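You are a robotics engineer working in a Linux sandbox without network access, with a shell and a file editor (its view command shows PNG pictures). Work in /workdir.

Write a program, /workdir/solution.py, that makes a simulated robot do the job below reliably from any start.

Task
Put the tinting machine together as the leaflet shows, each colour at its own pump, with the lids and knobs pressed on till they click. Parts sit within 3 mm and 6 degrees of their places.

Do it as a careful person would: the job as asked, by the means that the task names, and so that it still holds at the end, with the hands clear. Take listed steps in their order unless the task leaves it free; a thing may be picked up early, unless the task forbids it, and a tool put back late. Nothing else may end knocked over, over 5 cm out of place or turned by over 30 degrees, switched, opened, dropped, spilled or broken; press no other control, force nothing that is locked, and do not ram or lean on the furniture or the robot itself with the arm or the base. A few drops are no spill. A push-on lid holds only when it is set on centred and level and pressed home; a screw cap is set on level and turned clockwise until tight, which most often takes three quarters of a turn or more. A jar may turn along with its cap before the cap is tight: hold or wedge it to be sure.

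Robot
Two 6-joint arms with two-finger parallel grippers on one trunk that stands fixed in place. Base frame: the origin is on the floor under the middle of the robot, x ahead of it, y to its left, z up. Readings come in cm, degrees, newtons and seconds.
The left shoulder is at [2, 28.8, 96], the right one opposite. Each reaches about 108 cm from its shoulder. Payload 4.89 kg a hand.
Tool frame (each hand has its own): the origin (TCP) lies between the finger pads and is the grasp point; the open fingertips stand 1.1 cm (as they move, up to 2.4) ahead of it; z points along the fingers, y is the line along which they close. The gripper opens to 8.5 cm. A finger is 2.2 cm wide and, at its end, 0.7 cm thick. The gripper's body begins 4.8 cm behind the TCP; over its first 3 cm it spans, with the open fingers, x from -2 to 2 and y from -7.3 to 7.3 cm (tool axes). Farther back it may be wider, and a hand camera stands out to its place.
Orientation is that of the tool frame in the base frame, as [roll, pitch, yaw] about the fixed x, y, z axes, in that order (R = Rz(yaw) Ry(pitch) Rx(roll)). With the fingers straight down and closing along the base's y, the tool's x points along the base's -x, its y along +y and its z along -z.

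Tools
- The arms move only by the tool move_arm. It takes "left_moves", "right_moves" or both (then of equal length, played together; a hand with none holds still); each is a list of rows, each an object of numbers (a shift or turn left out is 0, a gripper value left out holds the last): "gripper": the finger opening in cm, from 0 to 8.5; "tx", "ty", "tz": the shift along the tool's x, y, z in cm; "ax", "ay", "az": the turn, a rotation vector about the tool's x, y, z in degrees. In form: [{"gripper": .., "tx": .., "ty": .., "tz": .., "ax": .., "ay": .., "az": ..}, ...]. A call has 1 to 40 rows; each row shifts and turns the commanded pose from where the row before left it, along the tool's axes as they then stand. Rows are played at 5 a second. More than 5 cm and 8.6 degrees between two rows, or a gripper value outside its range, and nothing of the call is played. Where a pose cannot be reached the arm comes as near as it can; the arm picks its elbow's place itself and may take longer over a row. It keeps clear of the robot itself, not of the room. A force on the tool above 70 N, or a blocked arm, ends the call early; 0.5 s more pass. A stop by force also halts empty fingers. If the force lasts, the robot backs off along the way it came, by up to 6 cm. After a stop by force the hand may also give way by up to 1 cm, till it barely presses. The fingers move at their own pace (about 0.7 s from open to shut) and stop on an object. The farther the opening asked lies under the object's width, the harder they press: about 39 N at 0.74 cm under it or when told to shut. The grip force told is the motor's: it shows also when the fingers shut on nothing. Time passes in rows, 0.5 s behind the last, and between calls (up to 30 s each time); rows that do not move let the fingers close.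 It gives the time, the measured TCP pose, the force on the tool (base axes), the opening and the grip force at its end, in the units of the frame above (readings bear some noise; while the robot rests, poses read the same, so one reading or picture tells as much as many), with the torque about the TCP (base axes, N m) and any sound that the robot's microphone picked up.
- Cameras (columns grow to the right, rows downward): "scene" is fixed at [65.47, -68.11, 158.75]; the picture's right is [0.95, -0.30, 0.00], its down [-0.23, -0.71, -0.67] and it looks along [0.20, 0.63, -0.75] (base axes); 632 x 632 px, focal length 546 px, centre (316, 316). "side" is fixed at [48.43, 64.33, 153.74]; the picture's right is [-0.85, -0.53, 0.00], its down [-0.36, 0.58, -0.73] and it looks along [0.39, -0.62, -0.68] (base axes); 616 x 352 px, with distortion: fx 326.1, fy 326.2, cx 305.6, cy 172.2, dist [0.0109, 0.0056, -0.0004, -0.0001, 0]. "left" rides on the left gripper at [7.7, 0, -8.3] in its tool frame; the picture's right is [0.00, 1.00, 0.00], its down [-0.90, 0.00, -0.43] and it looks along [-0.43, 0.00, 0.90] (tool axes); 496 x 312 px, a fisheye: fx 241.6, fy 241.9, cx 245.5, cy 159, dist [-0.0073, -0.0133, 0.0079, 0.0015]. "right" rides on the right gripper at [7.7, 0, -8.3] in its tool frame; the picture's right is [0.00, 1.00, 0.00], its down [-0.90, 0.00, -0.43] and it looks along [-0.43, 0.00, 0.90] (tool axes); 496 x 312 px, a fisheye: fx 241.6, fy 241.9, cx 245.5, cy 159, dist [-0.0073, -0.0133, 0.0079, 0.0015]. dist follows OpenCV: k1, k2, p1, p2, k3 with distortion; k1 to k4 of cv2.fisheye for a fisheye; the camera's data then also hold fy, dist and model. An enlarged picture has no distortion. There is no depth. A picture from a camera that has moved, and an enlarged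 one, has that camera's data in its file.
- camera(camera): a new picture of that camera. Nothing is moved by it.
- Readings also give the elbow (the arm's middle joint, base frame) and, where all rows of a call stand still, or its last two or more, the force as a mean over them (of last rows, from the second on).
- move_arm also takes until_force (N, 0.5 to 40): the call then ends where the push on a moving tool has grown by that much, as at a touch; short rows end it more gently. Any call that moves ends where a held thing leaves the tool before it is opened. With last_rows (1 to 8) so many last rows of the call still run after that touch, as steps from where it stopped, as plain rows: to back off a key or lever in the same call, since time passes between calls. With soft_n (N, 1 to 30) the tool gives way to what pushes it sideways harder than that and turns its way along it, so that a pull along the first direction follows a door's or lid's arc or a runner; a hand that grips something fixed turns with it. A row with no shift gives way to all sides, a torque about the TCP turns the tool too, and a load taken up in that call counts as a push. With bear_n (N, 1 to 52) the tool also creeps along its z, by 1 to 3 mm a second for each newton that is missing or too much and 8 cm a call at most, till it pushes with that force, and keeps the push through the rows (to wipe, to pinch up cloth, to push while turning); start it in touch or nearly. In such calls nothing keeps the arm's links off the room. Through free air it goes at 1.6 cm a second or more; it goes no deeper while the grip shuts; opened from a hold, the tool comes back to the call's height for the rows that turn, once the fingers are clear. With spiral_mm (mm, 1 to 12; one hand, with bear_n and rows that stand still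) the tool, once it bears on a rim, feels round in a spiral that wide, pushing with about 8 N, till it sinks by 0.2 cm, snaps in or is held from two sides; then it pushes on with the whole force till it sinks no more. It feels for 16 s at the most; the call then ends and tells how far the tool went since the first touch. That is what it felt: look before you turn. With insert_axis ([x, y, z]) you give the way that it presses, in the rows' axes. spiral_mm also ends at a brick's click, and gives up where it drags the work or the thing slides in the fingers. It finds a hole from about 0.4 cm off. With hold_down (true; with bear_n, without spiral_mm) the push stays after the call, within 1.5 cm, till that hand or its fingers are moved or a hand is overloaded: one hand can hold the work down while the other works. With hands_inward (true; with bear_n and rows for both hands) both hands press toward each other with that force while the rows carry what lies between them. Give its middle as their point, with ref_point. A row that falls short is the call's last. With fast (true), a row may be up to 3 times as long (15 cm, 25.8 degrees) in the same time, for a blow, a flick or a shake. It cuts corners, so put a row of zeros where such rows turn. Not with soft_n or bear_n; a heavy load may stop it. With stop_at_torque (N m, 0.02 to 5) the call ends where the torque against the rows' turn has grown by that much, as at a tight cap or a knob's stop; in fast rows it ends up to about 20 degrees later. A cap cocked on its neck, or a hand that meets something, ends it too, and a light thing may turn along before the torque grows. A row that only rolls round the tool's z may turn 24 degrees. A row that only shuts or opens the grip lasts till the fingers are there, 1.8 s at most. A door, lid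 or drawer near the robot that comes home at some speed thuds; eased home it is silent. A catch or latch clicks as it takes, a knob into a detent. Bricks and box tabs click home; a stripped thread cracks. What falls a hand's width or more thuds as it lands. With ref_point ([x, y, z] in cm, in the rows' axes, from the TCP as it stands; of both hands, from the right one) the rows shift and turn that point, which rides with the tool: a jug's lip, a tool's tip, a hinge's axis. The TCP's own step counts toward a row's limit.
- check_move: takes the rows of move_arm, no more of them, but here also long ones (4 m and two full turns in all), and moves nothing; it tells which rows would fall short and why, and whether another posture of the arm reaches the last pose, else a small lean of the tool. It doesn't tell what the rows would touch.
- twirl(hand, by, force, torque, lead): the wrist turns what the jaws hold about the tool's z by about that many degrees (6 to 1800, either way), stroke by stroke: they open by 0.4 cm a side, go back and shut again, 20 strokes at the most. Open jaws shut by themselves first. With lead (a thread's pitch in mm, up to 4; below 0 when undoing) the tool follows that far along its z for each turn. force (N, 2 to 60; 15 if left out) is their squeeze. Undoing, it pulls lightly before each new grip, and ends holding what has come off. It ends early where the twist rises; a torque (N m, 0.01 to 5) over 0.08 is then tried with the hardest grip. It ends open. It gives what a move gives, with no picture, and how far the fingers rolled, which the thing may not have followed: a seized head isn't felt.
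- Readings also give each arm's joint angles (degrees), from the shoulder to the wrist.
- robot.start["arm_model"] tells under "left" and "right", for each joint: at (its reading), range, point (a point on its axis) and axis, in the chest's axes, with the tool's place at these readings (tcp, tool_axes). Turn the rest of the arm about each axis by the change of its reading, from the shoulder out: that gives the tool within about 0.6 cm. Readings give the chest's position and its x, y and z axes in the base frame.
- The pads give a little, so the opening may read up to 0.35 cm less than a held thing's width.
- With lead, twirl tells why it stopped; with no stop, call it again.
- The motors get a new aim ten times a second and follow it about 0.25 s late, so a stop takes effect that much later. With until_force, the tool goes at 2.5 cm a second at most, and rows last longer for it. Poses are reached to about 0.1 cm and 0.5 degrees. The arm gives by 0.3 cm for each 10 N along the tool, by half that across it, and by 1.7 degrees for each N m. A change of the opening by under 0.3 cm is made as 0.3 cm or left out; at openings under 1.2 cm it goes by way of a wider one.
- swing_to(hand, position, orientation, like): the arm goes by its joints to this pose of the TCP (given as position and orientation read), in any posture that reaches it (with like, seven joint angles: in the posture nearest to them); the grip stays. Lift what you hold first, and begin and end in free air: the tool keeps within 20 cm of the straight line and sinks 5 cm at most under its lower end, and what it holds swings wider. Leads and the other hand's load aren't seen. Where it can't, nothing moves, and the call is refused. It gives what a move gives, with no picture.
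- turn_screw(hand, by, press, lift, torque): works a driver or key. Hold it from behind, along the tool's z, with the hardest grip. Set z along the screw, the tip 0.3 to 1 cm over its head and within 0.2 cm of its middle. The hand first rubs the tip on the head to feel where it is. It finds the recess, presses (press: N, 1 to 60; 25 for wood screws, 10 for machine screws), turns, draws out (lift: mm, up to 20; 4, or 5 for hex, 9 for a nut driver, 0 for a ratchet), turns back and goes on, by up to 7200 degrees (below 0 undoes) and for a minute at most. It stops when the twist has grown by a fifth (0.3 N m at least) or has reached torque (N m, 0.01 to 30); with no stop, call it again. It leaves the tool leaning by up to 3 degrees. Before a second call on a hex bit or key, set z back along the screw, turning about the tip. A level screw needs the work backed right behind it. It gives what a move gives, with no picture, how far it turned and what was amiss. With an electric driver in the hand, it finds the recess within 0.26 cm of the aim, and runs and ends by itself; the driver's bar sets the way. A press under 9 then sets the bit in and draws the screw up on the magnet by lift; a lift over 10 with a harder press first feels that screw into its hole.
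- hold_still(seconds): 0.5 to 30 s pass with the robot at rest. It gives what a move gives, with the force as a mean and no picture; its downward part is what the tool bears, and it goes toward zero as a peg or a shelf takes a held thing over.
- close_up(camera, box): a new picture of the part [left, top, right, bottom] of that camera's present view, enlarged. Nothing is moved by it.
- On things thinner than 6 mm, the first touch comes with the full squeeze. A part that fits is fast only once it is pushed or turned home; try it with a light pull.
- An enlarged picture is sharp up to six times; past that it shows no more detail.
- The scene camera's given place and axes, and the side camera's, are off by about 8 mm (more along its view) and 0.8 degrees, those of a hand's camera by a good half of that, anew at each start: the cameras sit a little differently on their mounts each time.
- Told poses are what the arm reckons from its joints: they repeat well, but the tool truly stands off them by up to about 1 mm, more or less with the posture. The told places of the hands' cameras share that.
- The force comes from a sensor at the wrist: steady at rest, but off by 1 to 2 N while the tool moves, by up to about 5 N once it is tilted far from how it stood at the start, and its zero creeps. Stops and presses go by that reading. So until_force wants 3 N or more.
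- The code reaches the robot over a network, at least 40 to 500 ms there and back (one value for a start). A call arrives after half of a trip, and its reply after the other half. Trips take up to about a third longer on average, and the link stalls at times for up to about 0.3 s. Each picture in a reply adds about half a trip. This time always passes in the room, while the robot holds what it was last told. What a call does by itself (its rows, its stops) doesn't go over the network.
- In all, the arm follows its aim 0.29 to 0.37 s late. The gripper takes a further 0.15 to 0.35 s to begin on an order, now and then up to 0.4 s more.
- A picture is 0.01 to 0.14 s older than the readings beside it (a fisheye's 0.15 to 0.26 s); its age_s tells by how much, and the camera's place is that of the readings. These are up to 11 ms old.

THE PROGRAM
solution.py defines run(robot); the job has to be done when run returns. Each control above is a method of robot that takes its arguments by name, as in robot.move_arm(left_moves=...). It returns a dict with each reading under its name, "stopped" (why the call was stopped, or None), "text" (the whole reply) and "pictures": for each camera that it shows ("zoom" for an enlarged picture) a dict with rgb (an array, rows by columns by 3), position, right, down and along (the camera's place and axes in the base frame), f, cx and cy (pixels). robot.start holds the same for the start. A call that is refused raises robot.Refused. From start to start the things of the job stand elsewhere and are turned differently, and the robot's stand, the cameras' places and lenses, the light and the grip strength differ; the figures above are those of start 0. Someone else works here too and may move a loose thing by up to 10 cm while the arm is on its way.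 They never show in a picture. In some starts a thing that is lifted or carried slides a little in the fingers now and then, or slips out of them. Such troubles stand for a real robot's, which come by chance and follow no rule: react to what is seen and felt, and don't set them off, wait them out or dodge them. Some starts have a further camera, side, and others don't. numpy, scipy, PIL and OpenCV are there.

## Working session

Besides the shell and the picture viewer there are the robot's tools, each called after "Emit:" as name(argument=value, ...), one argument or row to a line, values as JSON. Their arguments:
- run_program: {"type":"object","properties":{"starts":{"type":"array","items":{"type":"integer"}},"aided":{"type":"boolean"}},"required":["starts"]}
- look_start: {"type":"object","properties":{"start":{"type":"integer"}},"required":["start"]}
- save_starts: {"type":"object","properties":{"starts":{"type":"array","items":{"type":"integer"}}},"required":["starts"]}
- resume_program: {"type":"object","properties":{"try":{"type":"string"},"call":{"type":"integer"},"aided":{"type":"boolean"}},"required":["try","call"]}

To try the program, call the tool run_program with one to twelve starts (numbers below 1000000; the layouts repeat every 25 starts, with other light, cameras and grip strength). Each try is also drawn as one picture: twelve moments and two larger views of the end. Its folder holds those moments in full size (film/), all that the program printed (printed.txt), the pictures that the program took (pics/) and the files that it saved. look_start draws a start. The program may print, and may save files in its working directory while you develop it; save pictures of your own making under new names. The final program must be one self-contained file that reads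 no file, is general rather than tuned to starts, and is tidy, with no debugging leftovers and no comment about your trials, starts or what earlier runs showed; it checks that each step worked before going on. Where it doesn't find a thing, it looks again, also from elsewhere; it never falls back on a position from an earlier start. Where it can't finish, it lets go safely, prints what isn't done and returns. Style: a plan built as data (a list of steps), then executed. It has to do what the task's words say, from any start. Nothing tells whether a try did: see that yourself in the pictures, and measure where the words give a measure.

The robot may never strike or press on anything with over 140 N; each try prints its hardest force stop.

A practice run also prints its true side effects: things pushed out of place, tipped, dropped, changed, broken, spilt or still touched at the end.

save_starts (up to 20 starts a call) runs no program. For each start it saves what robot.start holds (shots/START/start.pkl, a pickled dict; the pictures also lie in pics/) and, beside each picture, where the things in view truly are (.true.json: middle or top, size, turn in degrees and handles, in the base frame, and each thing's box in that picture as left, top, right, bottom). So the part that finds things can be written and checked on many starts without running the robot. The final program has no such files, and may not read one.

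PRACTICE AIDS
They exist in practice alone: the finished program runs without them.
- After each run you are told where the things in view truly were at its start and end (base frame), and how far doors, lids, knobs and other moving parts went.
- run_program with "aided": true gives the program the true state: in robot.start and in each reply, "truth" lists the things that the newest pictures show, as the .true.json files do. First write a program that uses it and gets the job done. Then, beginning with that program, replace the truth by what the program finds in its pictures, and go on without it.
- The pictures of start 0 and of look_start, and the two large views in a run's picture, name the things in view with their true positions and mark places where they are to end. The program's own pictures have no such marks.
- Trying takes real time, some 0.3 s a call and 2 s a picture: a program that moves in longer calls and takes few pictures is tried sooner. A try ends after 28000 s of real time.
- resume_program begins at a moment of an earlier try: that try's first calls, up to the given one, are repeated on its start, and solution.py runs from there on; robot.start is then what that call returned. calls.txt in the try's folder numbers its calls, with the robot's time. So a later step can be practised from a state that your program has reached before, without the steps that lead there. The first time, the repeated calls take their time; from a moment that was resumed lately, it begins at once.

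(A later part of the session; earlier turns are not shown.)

```bash
cd /workdir; cat dev/p1_math.py dev/p2_shapes.py
```

```text
"""Assembles the tinting machine: canisters, paddles, lids, knobs, plungers.

Lengths are in cm, angles in degrees, forces in N. A pose is a 4 x 4 matrix in the base frame.
Every part's own frame has its origin in the middle of its foot and z along its axis.
"""
import functools
import itertools
from dataclasses import dataclass, field

import cv2
import numpy as np
from scipy import ndimage
from scipy.spatial.transform import Rotation

UP = np.array([0.0, 0.0, 1.0])
SIDES = ("left", "right")
COLOURS = ("red", "yellow", "blue")


class Trouble(Exception):
    """A step did not work out as planned."""


# ------------------------------------------------------------------ geometry

def unit(v):
    v = np.asarray(v, float)
    return v / np.maximum(np.linalg.norm(v, axis=-1, keepdims=True), 1e-9)


def turn(vector):
    """Rotation matrix of a rotation vector in degrees."""
    return Rotation.from_rotvec(vector, degrees=True).as_matrix()


def turn_vector(matrix):
    return Rotation.from_matrix(matrix).as_rotvec(degrees=True)


def angle_between(a, b):
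    return np.degrees(np.arccos(np.clip(np.sum(unit(a) * unit(b), -1), -1, 1)))


def heading(degrees):
    a = np.radians(degrees)
    return np.stack([np.cos(a), np.sin(a), np.zeros_like(a)], -1)


def frame(position=(0, 0, 0), axes=np.eye(3)):
    shape = np.broadcast_shapes(np.shape(position)[:-1], np.shape(axes)[:-2])
    pose = np.zeros(shape + (4, 4))
    pose[..., :3, :3], pose[..., :3, 3], pose[..., 3, 3] = axes, position, 1
    return pose


def axes_from(z, x):
    """Right-handed axes with the given z, and x as near to the given one as can be."""
    z, x = np.broadcast_arrays(unit(z), x)
    y = unit(np.cross(z, x))
    return np.stack([np.cross(y, z), y, z], -1)


def inverse(pose):
    return np.linalg.inv(pose)


def apply(pose, points):
    return np.asarray(points, float) @ np.swapaxes(pose[..., :3, :3], -1, -2) + (
        pose[..., None, :3, 3] if pose.ndim > 2 else pose[:3, 3])


def shifted(pose, shift):
    moved = pose.copy()
    moved[..., :3, 3] += shift
    return moved


def gap(a, b):
    """Distance and angle between two poses."""
    return np.linalg.norm(a[:3, 3] - b[:3, 3]), np.linalg.norm(turn_vector(a[:3, :3].T @ b[:3, :3]))


def straight(a, b, count):
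    """Poses on the straight way from a (left out) to b."""
    t = np.linspace(0, 1, count + 1)[1:, None]
    spin = turn_vector(a[:3, :3].T @ b[:3, :3])
    return frame(a[:3, 3] + t * (b[:3, 3] - a[:3, 3]), a[:3, :3] @ turn(t * spin))


def leaning(azimuth, lean):
    """Tool axes that point down, leaned toward the azimuth; the camera is on the side behind."""
    azimuth, lean = np.broadcast_arrays(np.asarray(azimuth, float), np.radians(lean))
    ahead, lean = heading(azimuth), lean[..., None]
    return axes_from(ahead * np.sin(lean) - UP * np.cos(lean), -ahead * np.cos(lean) - UP * np.sin(lean))


# ------------------------------------------------------------------ solids

@dataclass
class Lines:
    """Samples along the edges of a solid, as seen from one eye point."""
    points: np.ndarray
    along: np.ndarray     # the edge's direction
    out: np.ndarray       # a direction that leads out of the solid
    strong: np.ndarray    # an outline, not just a crease or a change of paint
    paint: np.ndarray     # the paint inside an outline, else ""

    def __getitem__(self, keep):
        return Lines(*(column[keep] for column in vars(self).values()))

    @staticmethod
    def join(pieces):
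        return Lines(*map(np.concatenate, zip(*(vars(piece).values() for piece in pieces))))


class Lathe:
    """A solid of revolution. Its profile is rows of (r, z, paint of the face that follows)."""

    def __init__(self, profile, at=(0, 0, 0), seen=True):
        self.at, self.seen = np.array(at, float), seen
        self.rz = np.array([row[:2] for row in profile], float)
        self.paint = np.array([row[2] for row in profile[:-1]])
        self.step = np.diff(self.rz, axis=0)
        self.length = np.linalg.norm(self.step, axis=1)
        self.normal = unit(self.step[:, ::-1] * [1, -1])
        corners = np.flatnonzero(self.rz[1:-1, 0] > 0) + 1
        counts = np.clip(np.round(self.rz[corners, 0] * 22).astype(int), 14, 48)
        self.corner = np.repeat(corners, counts)
        self.corner_way = heading(np.concatenate([np.arange(n) * 360 / n for n in counts]))
        sides = np.flatnonzero(np.abs(self.step[:, 1]) > 0.2)
        counts = np.ceil(self.length[sides] / 0.31).astype(int)
        self.side = np.repeat(sides, counts)
        self.side_part = np.concatenate([[]] + [(np.arange(n) + 0.5) / n for n in counts])

    def _spin(self, rz, way):
        return rz[:, :1] * way + rz[:, 1:] * UP

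    def lines(self, eye):
        eye, k, way = eye - self.at, self.corner, self.corner_way
        points = self._spin(self.rz[k], way)
        normals = [self._spin(self.normal[k + d], way) for d in (-1, 0)]
        before, after = (np.sum(n * (eye - points), 1) > 0 for n in normals)
        outline = before != after
        paint = np.where(outline, self.paint[np.where(before, k - 1, k)], "")
        pieces = [Lines(points + self.at, np.cross(UP, way), unit(sum(normals)), outline, paint)[before | after]]
        k = self.side
        rz, normal = self.rz[k] + self.side_part[:, None] * self.step[k], self.normal[k]
        cosine = (rz[:, 0] - normal[:, 1] * (eye[2] - rz[:, 1]) / normal[:, 0]) / max(np.hypot(*eye[:2]), 1e-6)
        for sign in (-1, 1):
            way = heading(np.degrees(np.arctan2(eye[1], eye[0]) + sign * np.arccos(np.clip(cosine, -1, 1))))
            pieces.append(Lines(self._spin(rz, way) + self.at, unit(self._spin(self.step[k], way)),
                                self._spin(normal, way), np.ones(len(k), bool), self.paint[k])
                          [(np.abs(cosine) < 1) & (normal[:, 0] > 0)])
        return Lines.join(pieces)

    def hides(self, points, eye):
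        """Whether the solid lies between the points and the eye."""
        p, d = (points - self.at)[:, None], (eye - points)[:, None]
        (r, z), (dr, dz) = self.rz[:-1].T, self.step.T
        dz = np.where(np.abs(dz) < 1e-3, 1e-3, dz)
        r0, r1 = r + (p[..., 2] - z) * dr / dz, d[..., 2] * dr / dz
        a = d[..., 0] ** 2 + d[..., 1] ** 2 - r1 ** 2
        b = p[..., 0] * d[..., 0] + p[..., 1] * d[..., 1] - r0 * r1
        square = b * b - a * (p[..., 0] ** 2 + p[..., 1] ** 2 - r0 ** 2)
        hidden = np.zeros(len(points), bool)
        for sign in (-1, 1):
            t = (sign * np.sqrt(np.maximum(square, 0)) - b) / np.where(a == 0, 1e-9, a)
            part = (p[..., 2] + t * d[..., 2] - z) / dz
            hidden |= np.any((square > 0) & (t > 0) & (t < 1) & (part >= 0) & (part <= 1), 1)
        return hidden

    def skin(self, spacing):
        """Points spread over the surface, their normals and their paints."""
        area = 2 * np.pi * (self.rz[:-1, 0] + self.step[:, 0] / 2) * self.length
        n = np.arange(int(area.sum() / spacing ** 2) + 4) + 0.5
        place = np.interp(n / len(n) * area.sum(), np.r_[0, np.cumsum(area)], np.arange(len(self.rz)))
        k, way = place.astype(int), heading(n * 137.508)
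        rz = self.rz[k] + (place - k)[:, None] * self.step[k]
        return self._spin(rz, way) + self.at, self._spin(self.normal[k], way), self.paint[k]

    def corners(self):
        return np.concatenate([self._spin(self.rz, way) + self.at for way in heading(np.arange(0, 360, 22.5))])

    def distance(self, points):
        """Distance from the profile, taken as filled up to the axis; below zero inside."""
        x, y, z = (points - self.at).T
        sides = np.flatnonzero(self.step[:, 1] > 0)
        (r0, z0), (r1, z1) = self.rz[sides].T[..., None], self.rz[sides + 1].T[..., None]
        radial, axial = np.sqrt(x * x + y * y) - np.maximum(r0, r1), np.maximum(z0 - z, z - z1)
        return np.where((radial > 0) & (axial > 0), np.sqrt(radial ** 2 + axial ** 2), np.maximum(radial, axial)).min(0)


class Prism:
    """A convex outline in the x-z plane, counterclockwise, drawn out along y and then placed."""

    def __init__(self, outline, half, paint, pose=np.eye(4), seen=True):
        self.paint, self.seen = paint, seen
        ring = np.insert(np.array(outline, float), 1, 0, axis=1)
        n, side = len(ring), np.array([0, half, 0.0])
        self.vertices = apply(pose, np.r_[ring - side, ring + side])
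        normals = np.r_[unit(np.cross([0, 1, 0], np.roll(ring, -1, 0) - ring)), [[0, -1, 0], [0, 1, 0]]]
        self.normal = normals @ pose[:3, :3].T
        self.level = (self.vertices @ self.normal.T).max(0)
        edges = np.array([row for k in range(n) for row in (
            (k, (k + 1) % n, k, n), (n + k, n + (k + 1) % n, k, n + 1), (k, n + k, (k - 1) % n, k))])
        start, step = self.vertices[edges[:, 0]], self.vertices[edges[:, 1]] - self.vertices[edges[:, 0]]
        counts = np.round(np.linalg.norm(step, axis=1) ** 0.8 / 0.41).astype(int)
        k = np.repeat(np.arange(len(edges)), counts)
        part = np.concatenate([(np.arange(c) + 0.5) / max(c, 1) for c in counts])
        self.points, self.along, self.faces = start[k] + part[:, None] * step[k], unit(step[k]), edges[k, 2:]

    def lines(self, eye):
        facing = (self.normal @ eye > self.level)[self.faces]
        outline = facing[:, 0] != facing[:, 1]
        return Lines(self.points, self.along, unit(self.normal[self.faces].sum(1)), outline,
                     np.where(outline, self.paint, ""))[facing.any(1)]

    def hides(self, points, eye):
        room, rate = self.level - points @ self.normal.T, (eye - points) @ self.normal.T
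        t = room / np.where(rate == 0, 1e-9, rate)
        return np.where(rate < 0, t, 0).max(1).clip(0) < np.where(rate >= 0, t, 1).min(1).clip(None, 1)

    def skin(self, spacing):
        low, high = self.vertices.min(0), self.vertices.max(0)
        counts = np.ceil((high - low) / spacing).astype(int)
        grid = low + (np.indices(counts).reshape(3, -1).T + 0.5) / counts * (high - low)
        depth = self.level - grid @ self.normal.T
        point, face = np.nonzero((depth < spacing * 0.7) & (depth.min(1, keepdims=True) > 0))
        return (grid[point] + depth[point, face, None] * self.normal[face], self.normal[face],
                np.full(len(face), self.paint))

    def corners(self):
        return self.vertices

    def distance(self, points):
        return (self.normal @ points.T - self.level[:, None]).max(0)


def box(x, y, z, paint="", seen=False):
    """A block given by its ranges along the three axes."""
    outline = [(x[0], z[0]), (x[1], z[0]), (x[1], z[1]), (x[0], z[1])]
    return Prism(outline, (y[1] - y[0]) / 2, paint, frame([0, (y[0] + y[1]) / 2, 0]), seen)


class Shape:
    """A rigid thing made of solids."""

    def __init__(self, solids, spacing=0.6):
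        self.solids = solids
        self.corners = np.concatenate([solid.corners() for solid in solids])
        self.middle = (self.corners.min(0) + self.corners.max(0)) / 2
        self.radius = np.linalg.norm(self.corners - self.middle, axis=1).max()
        self.height = self.corners[:, 2].max()
        self.skin, self.normals, self.paints = map(np.concatenate, zip(*(s.skin(spacing) for s in solids)))

    def hides(self, points, eye):
        ray = unit(eye - points)
        near = np.linalg.norm(np.cross(self.middle - points, ray), axis=1) < self.radius
        hidden = np.zeros(len(points), bool)
        if near.any():
            hidden[near] = np.any([solid.hides(points[near], eye) for solid in self.solids], 0)
        return hidden

    def lines(self, eye):
        lines = Lines.join([solid.lines(eye) for solid in self.solids if solid.seen])
        return lines[~self.hides(lines.points + 0.015 * lines.out + 0.05 * unit(eye - lines.points), eye)]

    def distance(self, points):
        return np.min([solid.distance(points.reshape(-1, 3)) for solid in self.solids], 0).reshape(points.shape[:-1])


def canister_shape(colour):
    return Shape([Lathe([(r, z, colour) for r, z in (
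        (0, 0), (2.46, 0), (2.6, 0.14), (2.6, 7.3), (2.52, 7.6), (2.39, 7.6), (2.28, 7.5), (2.28, 0.3), (0, 0.3))])],
        spacing=1.1)


def paddle_shape(_):
    fin = [(-1.91, 0), (1.91, 0), (2.16, 0.3), (2.16, 4.0), (0, 5.29), (-2.16, 4.0), (-2.16, 0.3)]
    shaft = Lathe([(r, z, "white") for r, z in ((0, 0), (0.38, 0), (0.38, 9.45), (0.26, 9.7), (0, 9.7))])
    return Shape([shaft] + [Prism(fin, 0.14, "white", frame(axes=turn(UP * a))) for a in (0, 90)], spacing=0.7)


def lid_shape(_):
    return Shape([Lathe([(r, z, "black") for r, z in (
        (1.5, 0.9), (2.63, 0.9), (2.63, 0), (2.94, 0), (2.94, 1.1), (2.86, 1.2), (0.89, 1.2), (0.8, 1.5),
        (0.47, 1.5), (0.47, 0.9), (1.5, 0.9))])], spacing=0.8)


def knob_shape(_):
    return Shape([Lathe([(r, z, "grey") for r, z in (
        (0, 1.2), (0.42, 1.2), (0.42, 0.1), (0.52, 0), (0.8, 0), (0.8, 0.4), (1.3, 0.56), (1.3, 1.66),
        (1.15, 1.8), (0, 1.8))])], spacing=0.45)


def plunger_shape(colour):
    return Shape([Lathe([
        (0, 0, "white"), (0.47, 0, "white"), (0.64, 0.15, "white"), (0.64, 0.52, ""), (0.64, 0.69, "white"),
        (0.64, 1.12, ""), (0.64, 1.28, "white"), (0.64, 5, colour), (1.19, 5, colour), (1.19, 6.3, colour),
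        (1.01, 6.6, colour), (0, 6.6, colour)])], spacing=0.5)


STATIONS = (-9.0, 0.0, 9.0)
DECK_HALF, DECK, RING_Y, PUMP_Y, PUMP_TOP = np.array([14, 6.2]), 2.62, 2.58, -3.8, 8.22


def dot_place(x):
    return np.array([x + 2.9, -4.0, DECK])


def machine_shape(colours):
    solids = [box(*np.outer(DECK_HALF, [-1, 1]), (0.3, DECK), "white")]
    for x, colour in zip(STATIONS, colours):
        ring = ((2.9, 0), (3.08, 0), (3.08, 1.1), (2.99, 1.18), (2.79, 1.18), (2.66, 1.0), (2.66, 0), (2.9, 0))
        solids += [
            Lathe([(r, z, "black") for r, z in ring], (x, RING_Y, DECK)),
            Lathe([(0, 0, "steel"), (1.4, 0, "steel"), (1.4, 0.2, "steel"), (1.1, 0.35, "steel"), (1.1, 3.6, colour),
                   (1.1, 4.77, "steel"), (1.1, 5.6, "steel"), (0.77, 5.6, "steel"), (0.65, 5.47, "black"),
                   (0.65, 0.5, "black"), (0, 0.5, "black")], (x, PUMP_Y, DECK)),
            Lathe([(0, 0, "white"), (0.87, 0, colour), (0, 0.02, colour)], dot_place(x)),
            box((x - 0.35, x + 0.35), (-7.5, PUMP_Y), (DECK + 0.3, DECK + 1.7), "steel"),
            box((x - 0.4, x + 0.4), (PUMP_Y, RING_Y - 3), (DECK, DECK + 0.8), "black")]
    return Shape(solids, spacing=1.2)


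TRAY_HALF, TRAY_THICKNESS, SOCKETS = np.array([11.2, 40.0]), 0.9, (-20, -28, -36)


def tray_shape():
    """The board that the parts come on; its origin is in the middle of its top."""
    socket = [(0, 0, "wood"), (1.39, 0, "wood"), (1.39, 1.5, "wood"), (0.72, 1.5, "black"), (0.72, 0.05, "black"),
              (0, 0.05, "black")]
    board = box(*np.outer(TRAY_HALF, [-1, 1]), (-TRAY_THICKNESS, 0), "wood", True)
    return Shape([board] + [Lathe(socket, (-0.2, y, 0)) for y in SOCKETS], spacing=3)



def attitudes(tilt, directions=1, spins=(0,)):
    """Turns that tilt a thing toward so many directions, spun about its own axis."""
    return [turn(UP * a) @ turn([0, tilt, 0]) @ turn(UP * spin)
            for a in np.arange(directions) * 360 / directions for spin in spins]


@dataclass(eq=False)
class Kind:
    """A kind of part: how it is recognised, gripped and mounted."""
    name: str
    make: object           # builds its shape from its colour
    colours: tuple
    turns: list            # the ways it may lie about, in groups that are searched apart
    rests: tuple           # tilts at which it can be set down
    grips: tuple           # stretches of its axis to grip: width, then lowest, best and highest place
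    seat: tuple            # y and z of its foot in the machine's frame, once mounted
    entry: float           # how far it travels into or onto its guide
    short: float           # it is in once it has no farther than this to go
    guide: str = ""        # the part that it is threaded into or onto, if not the machine
    press: tuple = ()      # for a part that clicks: height of the face to press and the finger opening for it

    def seat_pose(self, machine_pose, station):
        return machine_pose @ frame([station, *self.seat])


CANISTER = Kind("canister", canister_shape, COLOURS, [attitudes(0) + attitudes(16, 8), attitudes(90, 16), attitudes(180)],
                rests=(0, 90), grips=((5.2, 1.5, 6.3, 7.3),), seat=(RING_Y, DECK), entry=1.2, short=0.5)
PADDLE = Kind("paddle", paddle_shape, ("",) * 3,
              [attitudes(0, 1, range(0, 90, 15)) + attitudes(7, 4, range(0, 90, 15)),
               attitudes(90, 30, (45,)) + attitudes(97, 30, (45,))],
              rests=(0, 90), grips=((0.76, 5.5, 8.6, 9.45), (3.25, 0.3, 2.2, 4.0)),
              seat=(RING_Y, DECK + 0.37), entry=7.25, short=2.5, guide="canister")
LID = Kind("lid", lid_shape, ("",) * 3, [attitudes(0) + attitudes(14, 6), attitudes(180)],
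           rests=(0, 60), grips=((5.88, 0, 0.55, 1.1),), seat=(RING_Y, DECK + 6.85), entry=3.25, short=0.5, guide="paddle",
           press=(1.2, 2.6))
KNOB = Kind("knob", knob_shape, ("",) * 3,
            [[axes] for axes in attitudes(0) + attitudes(45, 8) + attitudes(90, 12) + attitudes(180)],
            rests=(0, 48, 90), grips=((2.6, 0.56, 1.1, 1.66),), seat=(RING_Y, DECK + 9.08), entry=1.0, short=0.55, guide="paddle",
            press=(1.8, 0.0))
PLUNGER = Kind("plunger", plunger_shape, COLOURS, [attitudes(0), attitudes(80, 24) + attitudes(92, 24), attitudes(180)],
               rests=(84,), grips=((2.38, 5, 5.65, 6.3), (1.28, 0.2, 3.0, 5)), seat=(PUMP_Y, PUMP_TOP - 5), entry=5.0, short=1.5)
KINDS = (CANISTER, PADDLE, LID, KNOB, PLUNGER)
```

```bash
cd /workdir; cat dev/p3_view.py dev/p4_arm.py
```

```text
# ------------------------------------------------------------------ pictures

def fingertip(width):
    """How far the fingertips stand ahead of the TCP at this opening."""
    return np.sqrt(32.6 - (width / 2 - 0.51) ** 2) - 3.21


def hand_solids(width):
    """Fingers, knuckles and palm in the tool frame, a little oversize: what blocks the hand's camera."""
    half, tip, solids = width / 2, fingertip(width), [box((-2.1, 2.1), (-4.2, 4.2), (-10, -4.7))]
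    for sign in (-1, 1):
        solids.append(box((-1.2, 1.2), sorted([sign * (half + 0.02), sign * (half + 1.4)]), (tip - 4, tip + 0.15)))
        solids.append(box((-2, 2), sorted([sign * min(half, 1.5), sign * (half + 3.8)]), (-8, tip - 3.8)))
    return solids


def ramp(x, zero, one):
    return np.clip((x - zero) / (one - zero), 0, 1)


def paint_maps(rgb, white):
    """For each paint, how well each pixel fits it, from 0 to 1."""
    red, green, blue = np.moveaxis(rgb * (150 / white).astype(np.float32) + 8, -1, 0)
    redness, blueness, light = np.log(red / green), np.log(blue / green), np.maximum(np.maximum(red, green), blue)
    warmth = redness - blueness
    neutral = ramp(warmth, 0.42, 0.26) * ramp(warmth, -0.45, -0.25)
    return dict(
        red=ramp(redness, 0.33, 0.55), yellow=ramp(redness + blueness, -0.22, -0.45), blue=ramp(warmth, -0.3, -0.55),
        white=neutral * ramp(light, 45, 80) * ramp(warmth, -0.35, -0.15), grey=neutral * ramp(warmth, 0.35, 0.1),
        black=np.maximum(neutral * ramp(light, 110, 80), ramp(light, 40, 25)), steel=neutral,
        wood=ramp(warmth, 0.2, 0.35) * ramp(redness, 0.55, 0.38) * ramp(blueness, -0.8, -0.55))


class Camera:
    """A hand's fisheye: where it sits on the tool, and how white looks to it."""
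    NOMINAL = frame([7.7, 0, -8.3], axes_from([-0.431, 0, 0.902], [0, 1, 0]))

    def __init__(self):
        self.pose, self.white = self.NOMINAL, np.array([150.0, 145.0, 138.0])


class View:
    """An undistorted picture from a hand's camera."""

    def __init__(self, picture, tool, width, camera):
        self.rgb, self.tool, self.camera = picture["rgb"], tool, camera
        self.f, self.centre = picture["f"], np.array([picture["cx"], picture["cy"]]) - 0.5
        self.size = np.array(self.rgb.shape[1::-1])
        self.fingers, self.layers = hand_solids(width), {}

    @property
    def pose(self):
        return self.tool @ self.camera.pose

    def project(self, points):
        p = (points - self.pose[:3, 3]) @ self.pose[:3, :3]
        return self.centre + self.f * p[..., :2] / np.maximum(p[..., 2:], 0.1)

    def rays(self, pixels):
        p = (np.asarray(pixels, float) - self.centre) / self.f
        return np.concatenate([p, np.ones_like(p[..., :1])], -1) @ self.pose[:3, :3].T

    def shows(self, points, others=()):
        """Whether points lie in the picture, and behind neither the fingers nor the other things."""
        pixels, eye = self.project(points), self.pose[:3, 3]
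        shown = np.all((pixels > 3) & (pixels < self.size - 4), -1)
        for solids, pose in [(self.fingers, self.tool)] + [([o.shape], o.pose) for o in others]:
            back = inverse(pose)
            for solid in solids:
                shown[shown] = ~solid.hides(apply(back, points[shown]), apply(back, eye))
        return shown

    def blurred(self, level):
        if level not in self.layers:
            self.layers[level] = cv2.GaussianBlur(self.rgb.astype(np.float32), (0, 0), 0.8 * 2 ** level)
        return self.layers[level]

    @property
    def paints(self):
        if "paints" not in self.layers:
            self.layers["paints"] = paint_maps(self.blurred(0), self.camera.white)
        return self.layers["paints"]

    def free(self, things):
        """A mask of the pixels that show neither the fingers nor these things."""
        mask = np.ones(self.rgb.shape[:2], np.float32)
        for solids, pose in [(self.fingers, self.tool)] + [(t.shape.solids, t.pose) for t in things]:
            for solid in solids:
                pixels = self.project(apply(pose, solid.corners())).clip(-2e4, 2e4)
                cv2.fillConvexPoly(mask, cv2.convexHull(np.round(pixels).astype(np.int32)), 0)
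        return mask


def sample(image, pixels):
    """Bilinear samples of an image at pixels of any array shape."""
    flat = pixels.reshape(-1, 2).astype(np.float32)
    padded = np.resize(flat, (len(flat) // 1024 + 1, 1024, 2))
    values = cv2.remap(image, padded, None, cv2.INTER_LINEAR, borderMode=cv2.BORDER_REPLICATE)
    return values.reshape(-1, *image.shape[2:])[:len(flat)].reshape(pixels.shape[:-1] + image.shape[2:])


@dataclass
class Match:
    """How the edges in a picture lie against those of a model."""
    points: np.ndarray    # in the base frame
    pull: np.ndarray      # unit direction across the edge and the line of sight
    offset: np.ndarray    # how far along it the picture's edge lies, in cm
    weight: np.ndarray
    strong: np.ndarray
    noise: np.ndarray     # the uncertainty of the offset, in cm

    def normal_equations(self, *frames):
        """For a small shift and turn (radians) of the model in the axes of each of the frames."""
        jacobian = np.hstack([column @ about[:3, :3] for about in frames
                              for column in (self.pull, np.cross(self.points - about[:3, 3], self.pull))])
        weight = self.weight * np.where(self.strong, 1, 0.5) / self.noise ** 2 / np.sqrt(len(self.weight) + 20)
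        return jacobian.T @ (jacobian * weight[:, None]), jacobian.T @ (weight * self.offset)


def match(view, shape, pose, reach, others=()):
    """Looks for each visible edge of the model within about `reach` cm of where it should be."""
    eye = view.pose[:3, 3]
    lines = shape.lines(apply(inverse(pose), eye))
    lines = lines[view.shows(apply(pose, lines.points + 0.03 * lines.out), others)]
    points, along, out = apply(pose, lines.points), lines.along @ pose[:3, :3].T, lines.out @ pose[:3, :3].T
    if len(points) < 8:
        return None
    pull = unit(np.cross(along, points - eye))
    pull *= np.where(np.sum(pull * out, 1) < 0, -1, 1)[:, None]
    pixels = view.project(points)
    tangent = unit(view.project(points + 0.01 * along) - pixels)
    normal = tangent[:, ::-1] * [1, -1]
    scale = np.sum((view.project(points + 0.01 * pull) - pixels) * normal, 1) / 0.01
    normal, scale = normal * np.sign(scale)[:, None], np.abs(scale) + 1e-6
    sigma = max(reach * np.median(scale), 1.0)
    level = int(np.clip(np.floor(np.log2(max(sigma / 3, np.median(scale) / 45))), 0, 3))
    stride, count = 2 ** level, int(2.5 * sigma / 2 ** level) + 3
    steps = np.arange(-count, count + 1.0) * stride
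    line = pixels[:, None] + steps[:, None] * normal[:, None]
    strips = [sample(view.blurred(level), line + k * stride * tangent[:, None]) for k in (-1.5, 0, 1.5)]
    profile = sum(strips) / 3
    light = profile.mean(2)[:, 1:-1] + 30
    across = np.linalg.norm(profile[:, 2:] - profile[:, :-2], axis=2) / light
    askew = np.linalg.norm(strips[2] - strips[0], axis=2)[:, 2:-2] / light[:, 1:-1] / 1.5
    a, b, c = across[:, :-2], across[:, 1:-1], across[:, 2:]
    place = steps[2:-2] + stride * np.clip(0.5 * (a - c) / np.minimum(a - 2 * b + c, -1e-6), -0.5, 0.5)
    strength = np.where((b > a) & (b >= c), b * b / (b * b + 0.12 ** 2 + 4 * askew ** 2), 0)
    for name in set(lines.paint) - {""}:
        rows = lines.paint == name
        strength[rows] *= 0.35 + 0.65 * sample(view.paints[name], line[rows, :-4])
    vote = strength * np.exp(-0.5 * (place / sigma) ** 2)
    sharp = vote ** 2
    return Match(points, pull, (sharp * place).sum(1) / (sharp.sum(1) + 1e-9) / scale, vote.max(1),
                 lines.strong, np.hypot(0.35 / scale, 0.15 * reach))


def nudged(pose, step):
    return pose @ frame(step[:3], turn(np.degrees(step[3:])))


def departure(pose, prior):
    offset = inverse(prior) @ pose
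    return np.r_[offset[:3, 3], np.radians(turn_vector(offset[:3, :3]))]


def fit(shape, pose, views, reaches, spread, others=(), pivot=None):
    """Moves a model onto the pictures' edges. `spread` says how far it may go, in cm and degrees,
    along and about the axes of the pivot, which is the model's middle unless given."""
    prior = pivot = pose @ frame(shape.middle) if pivot is None else pivot
    offset, stiffness = inverse(pivot) @ pose, np.r_[spread[:3], np.radians(spread[3:])] ** -2.0
    for reach in reaches:
        matrix, pull = np.diag(stiffness), -stiffness * departure(pivot, prior)
        for found in filter(None, (match(view, shape, pivot @ offset, reach, others) for view in views)):
            h, g = found.normal_equations(pivot)
            matrix, pull = matrix + h, pull + g
        pivot = nudged(pivot, np.linalg.solve(matrix, pull))
    return pivot @ offset


@dataclass
class Likeness:
    edges: float       # share of the model's outline that the pictures show
    paint: float       # share of its skin that has the right paint
    evidence: float    # length of edge explained, to tell rival poses apart

    @property
    def score(self):
        return self.edges * self.paint ** 2

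    @property
    def merit(self):
        return self.evidence * self.paint ** 2


def likeness(shape, place, views, others=()):
    """How well the pictures bear out a model at this pose; each picture may be a little off."""
    edges, paints, evidence = [np.zeros(5)], {name: [[0.5]] for name in set(shape.paints) - {""}}, 0.0
    for view in views:
        pose = fit(shape, place, [view], [0.13], [0.03] * 3 + [0.01] * 3, others)
        found = match(view, shape, pose, 0.07, others)
        if found:
            edges.append(found.weight[found.strong])
            evidence += np.sum((found.weight - 0.2) * np.where(found.strong, 1, 0.4))
            eye = apply(inverse(pose), view.pose[:3, 3])
            facing = np.sum(unit(eye - shape.skin) * shape.normals, 1) > 0.4
            facing &= ~shape.hides(shape.skin + 0.03 * shape.normals, eye)
            points = apply(pose, shape.skin)
            facing &= view.shows(points, others)
            for name, samples in paints.items():
                samples.append(sample(view.paints[name], view.project(points[facing & (shape.paints == name)])))
    shares = [np.concatenate(samples).mean() for samples in paints.values()]
    return Likeness(np.concatenate(edges).mean(), np.prod(shares) ** (1 / len(shares)), evidence)

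# ------------------------------------------------------------------ arms

class Chain:
    """Closed-form kinematics of one arm, with lengths from the robot's own model."""

    def __init__(self, start, side):
        model, used = start["arm_model"][side], [0, 1, 3, 4, 5, 6]
        point, axis = np.array(model["point"])[used], np.array(model["axis"])[used]
        self.limits = np.array(model["range"])[used] + [7, -7]
        self.limits[2, 0] += 9
        self.limits[4] = 25, 155
        self.base = point[0] + start["chest position"]
        self.mirror = np.array([1.0, np.sign(axis[0, 2]), 1.0])
        self.upper, self.fore = (np.linalg.norm(np.cross(point[k + 1] - point[k], axis[1])) for k in (1, 2))
        self.offsets = np.abs((point[1:5] - point[0]) @ axis[1])
        self.wrist = abs((point[5] - point[4]) @ axis[4])
        self.tool = np.linalg.norm(np.cross(np.array(model["tcp"]) - point[4], axis[4]))

    def _links(self, q):
        q = np.radians(np.moveaxis(q, -1, 0))[..., None]
        out = heading(np.degrees(q[0, ..., 0]))
        across = np.cross(UP, out)

        def way(a):
            return out * np.sin(a) + UP * np.cos(a)

        pitch = q[1] + q[2] - q[3] + np.pi / 2
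        elbow = self.upper * way(q[1])
        wrist = elbow + self.fore * way(q[1] + q[2])
        z = np.cos(q[4]) * across + np.sin(q[4]) * way(pitch + np.pi / 2)
        x = -way(pitch) * np.cos(q[5]) - np.cross(z, way(pitch)) * np.sin(q[5])
        return across, elbow, wrist, way(pitch), x, z

    def pose(self, q):
        across, _, wrist, link, x, z = self._links(q)
        tcp = wrist + self.offsets[3] * across + self.wrist * link + self.tool * z
        return frame(self.base + tcp * self.mirror, axes_from(z * self.mirror, x * self.mirror))

    def balls(self, q):
        """Centres and radii of balls that fill the forearm and the wrist."""
        across, elbow, wrist, link, _, z = self._links(q)
        second = wrist + self.offsets[3] * across
        third = second + self.wrist * link
        centres = [elbow + t * (wrist - elbow) for t in np.linspace(0.1, 1, 9)]
        centres += [wrist + t * across for t in (-2, 3, 8)] + [second + t * link for t in (-2, 1.5, 5)]
        centres += [third + t * z for t in (-2.5, 1, 4.5, 8, 11.5)]
        return self.base + np.stack(centres, -2) * self.mirror, np.array([5.0] * 15 + [4.4] * 5)

    def joints(self, pose):
        """Joint angles for poses, and whether they lie well inside the arm's ranges."""
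        x, z = pose[..., :3, 0] * self.mirror, pose[..., :3, 2] * self.mirror
        centre = (pose[..., :3, 3] - self.base) * self.mirror - self.tool * z
        span = np.maximum(np.hypot(centre[..., 0], centre[..., 1]), self.offsets[3])
        q0 = np.arctan2(centre[..., 1], centre[..., 0]) - np.arcsin(self.offsets[3] / span)
        out = heading(np.degrees(q0))
        q4 = np.arccos(np.clip(np.sum(z * np.cross(UP, out), -1), -1, 1))
        pitch = np.arctan2(np.sum(z * out, -1), z[..., 2]) % (2 * np.pi) - np.pi / 2
        link = out * np.sin(pitch)[..., None] + UP * np.cos(pitch)[..., None]
        wrist = centre - self.wrist * link
        r, h = np.sum(wrist * out, -1), wrist[..., 2]
        bend = (r * r + h * h - self.upper ** 2 - self.fore ** 2) / (2 * self.upper * self.fore)
        q2 = np.arccos(np.clip(bend, -1, 1))
        q1 = np.arctan2(r, h) - np.arctan2(self.fore * np.sin(q2), self.upper + self.fore * np.cos(q2))
        q5 = np.arctan2(-np.sum(x * np.cross(z, link), -1), -np.sum(x * link, -1))
        q = np.degrees(np.stack([q0, q1, q2, q1 + q2 + np.pi / 2 - pitch, q4, q5], -1))
        return q, np.all((q > self.limits[:, 0]) & (q < self.limits[:, 1]), -1)

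    def sweep(self, a, b):
        """Poses from a (left out) to b with the joints turning evenly, one row apart."""
        qa, qb = self.joints(a)[0], self.joints(b)[0]
        for count in itertools.count(1):
            poses = self.pose(np.linspace(qa, qb, count + 1))
            steps = inverse(poses[:-1]) @ poses[1:]
            if (np.linalg.norm(steps[:, :3, 3], axis=1).max() < 4.5 and np.abs(qb - qa).max() < 12 * count
                    and np.linalg.norm(turn_vector(steps[:, :3, :3]), axis=1).max() < 8):
                poses[-1] = b
                return poses[1:]



@functools.cache
def hand_points(width):
    """Points over the gripper's surface in the tool frame, and how far each should stay from things."""
    half, tip = width / 2, fingertip(width)
    finger = [(half, tip), (half, tip - 3.8), (half + 1.35, tip - 3.8), (half + 0.8, tip)]
    knuckle = [(half + 1.35, tip - 3.8), (min(half + 0.2, 3), tip - 4.4), (2, -10), (4.4, -10), (6.3 + width / 8, -7),
               (half + 3.1, tip - 4.6)]
    sides = [frame(axes=turn(UP * a)) for a in (90, -90)]
    groups = ([Prism(finger, 1.1, "", side) for side in sides],
              [Prism(knuckle, 1.9, "", side) for side in sides]
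              + [box((-2, 2), (-3.8, 3.8), (-8, -4.8)), box((-5.3, 3.8), (-2.6, 2.6), (-12, -8)),
                 box((3.8, 9.4), (-2.4, 2.4), (-11.4, -8))])
    fingers, body = (np.concatenate([np.r_[s.vertices, s.points[::skip], s.skin(spacing)[0]] for s in solids])
                     for solids, skip, spacing in zip(groups, (1, 2), (0.8, 1.8)))
    return np.r_[fingers, body], np.r_[np.full(len(fingers), 0.1), np.full(len(body), 0.6)]


PLAY = 1.6    # how much wider than a part the fingers open


class Hand:
    """Drives one arm and takes pictures with its camera."""

    def __init__(self, robot, side):
        self.robot, self.side = robot, side
        self.chain, self.camera = Chain(robot.start, side), Camera()
        self.holding = self.held = self.held_width = None
        self.sounds = []
        self.note(robot.start)

    def note(self, reply):
        axes = Rotation.from_euler("xyz", reply[self.side + "_orientation"], degrees=True).as_matrix()
        self.pose = frame(reply[self.side + "_position"], axes)
        self.width = min(reply[self.side + "_gripper_width"], 8.5)
        self.force = np.array(reply[self.side + "_contact_force"])
        self.stopped = reply.get("stopped")
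        self.sounds += [str(reply["heard"])] if reply.get("heard") else []
        if self.holding:
            self.holding.pose = self.pose @ self.held

    def play(self, poses, grip=None, rest=2, **options):
        """Goes through the poses, which lie one row apart. Returns whether it got to the end."""
        path = np.concatenate([self.pose[None], poses])
        rows = [dict(zip(("tx", "ty", "tz", "ax", "ay", "az"), np.r_[step[:3, 3], turn_vector(step[:3, :3])].tolist()))
                for step in inverse(path[:-1]) @ path[1:]] + [{} for _ in range(rest)]
        if grip is not None:
            rows[0]["gripper"] = float(np.clip(grip, 0, 8.5))
        for first in range(0, len(rows), 40):
            self.note(self.robot.move_arm(**{self.side + "_moves": rows[first:first + 40]}, **options))
            if self.stopped:
                return False
        return True

    def slide(self, goal, step=2.0, **options):
        """Goes straight to a pose, by so many cm a row."""
        distance, angle = gap(self.pose, goal)
        return self.play(straight(self.pose, goal, int(max(distance / step, angle / 5)) + 1), **options)

    def settle(self, goal):
        """Takes out what is left of the way to a pose close by."""
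        for _ in range(3):
            distance, angle = gap(self.pose, goal)
            if distance < 0.055 and angle < 0.6:
                return
            self.slide(goal, 1.0)

    def feel(self, goal, force, step=0.15):
        """Goes straight to a pose until something is in the way. Returns whether it got there."""
        arrived = self.slide(goal, step, until_force=force)
        if self.lost():
            raise Trouble("the part slipped out")
        return arrived

    def grip(self, width):
        self.play(np.empty((0, 4, 4)), grip=width, rest=1)

    def take(self, part, width):
        """Shuts the fingers on a part, which centres it between them."""
        self.grip(max(width - 1, 0))
        if not -0.4 < self.width - width < 0.35:
            self.grip(width + PLAY)
            raise Trouble("the fingers missed the part")
        pose = inverse(self.pose) @ part.pose
        grip = pose[:3, 3] + pose[:3, 2] * np.dot(np.array([0, 0, 1.5]) - pose[:3, 3], pose[:3, 2])
        axes = axes_from(pose[:3, 2] * [1, 0, 1], pose[:3, 0])
        self.held = frame(grip * [1, 0, 1] - axes @ apply(inverse(pose), grip), axes)
        self.holding, self.held_width = part, self.width

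    def let_go(self):
        self.holding = None
        self.grip(self.held_width + PLAY)

    def lost(self):
        return bool(self.holding) and self.width < self.held_width - 0.45

    def tool_for(self, goal, tool):
        """The pose nearest to `tool` that has the held part's axis and foot as in `goal`."""
        now = tool @ self.held
        swing = turn(unit(np.cross(now[:3, 2], goal[:3, 2])) * angle_between(now[:3, 2], goal[:3, 2]))
        return frame(goal[:3, 3], swing @ now[:3, :3]) @ inverse(self.held)

    def picture(self, target, half_angle):
        """An enlarged picture about a point."""
        x, y, z = apply(inverse(self.pose @ self.camera.pose), target)
        lens = self.robot.start["pictures"][self.side]
        size, half = np.array(lens["rgb"].shape[1::-1]), lens["f"] * np.radians(half_angle) * np.array([1, 0.75])
        middle = np.array([lens["cx"], lens["cy"]]) + lens["f"] * np.arctan2(np.hypot(x, y), z) * unit([x, y])
        middle = np.clip(middle, half / 2, size - half / 2)
        corners = np.r_[np.maximum(middle - half, 0), np.minimum(middle + half, size)].astype(int).tolist()
        reply = self.robot.close_up(camera=self.side, box=corners)
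        return View(reply["pictures"]["zoom"], self.pose, self.width, self.camera)

    def viewpoints(self, eye, target, azimuth, lean):
        """Poses within reach that have the camera near a place and the target in clear view, best first."""
        back, swing, more = (grid.ravel() for grid in np.meshgrid(
            np.arange(0, 40, 1.5), np.arange(-60, 61, 15), np.arange(-10, 36, 5)))
        axes = leaning(azimuth + swing, lean + more)
        eyes = eye + back[:, None] * unit((self.chain.base - eye) * [1, 1, 0])
        poses = frame(eyes - axes @ self.camera.pose[:3, 3], axes)
        aside = angle_between(target - eyes, axes @ [-0.17, 0, 1])
        cost = back + 0.06 * np.abs(swing) + 0.15 * np.abs(more) + 0.4 * np.maximum(aside - 12, 0)
        order = np.argsort(cost)
        return poses[order[self.chain.joints(poses)[1][order]]]
```

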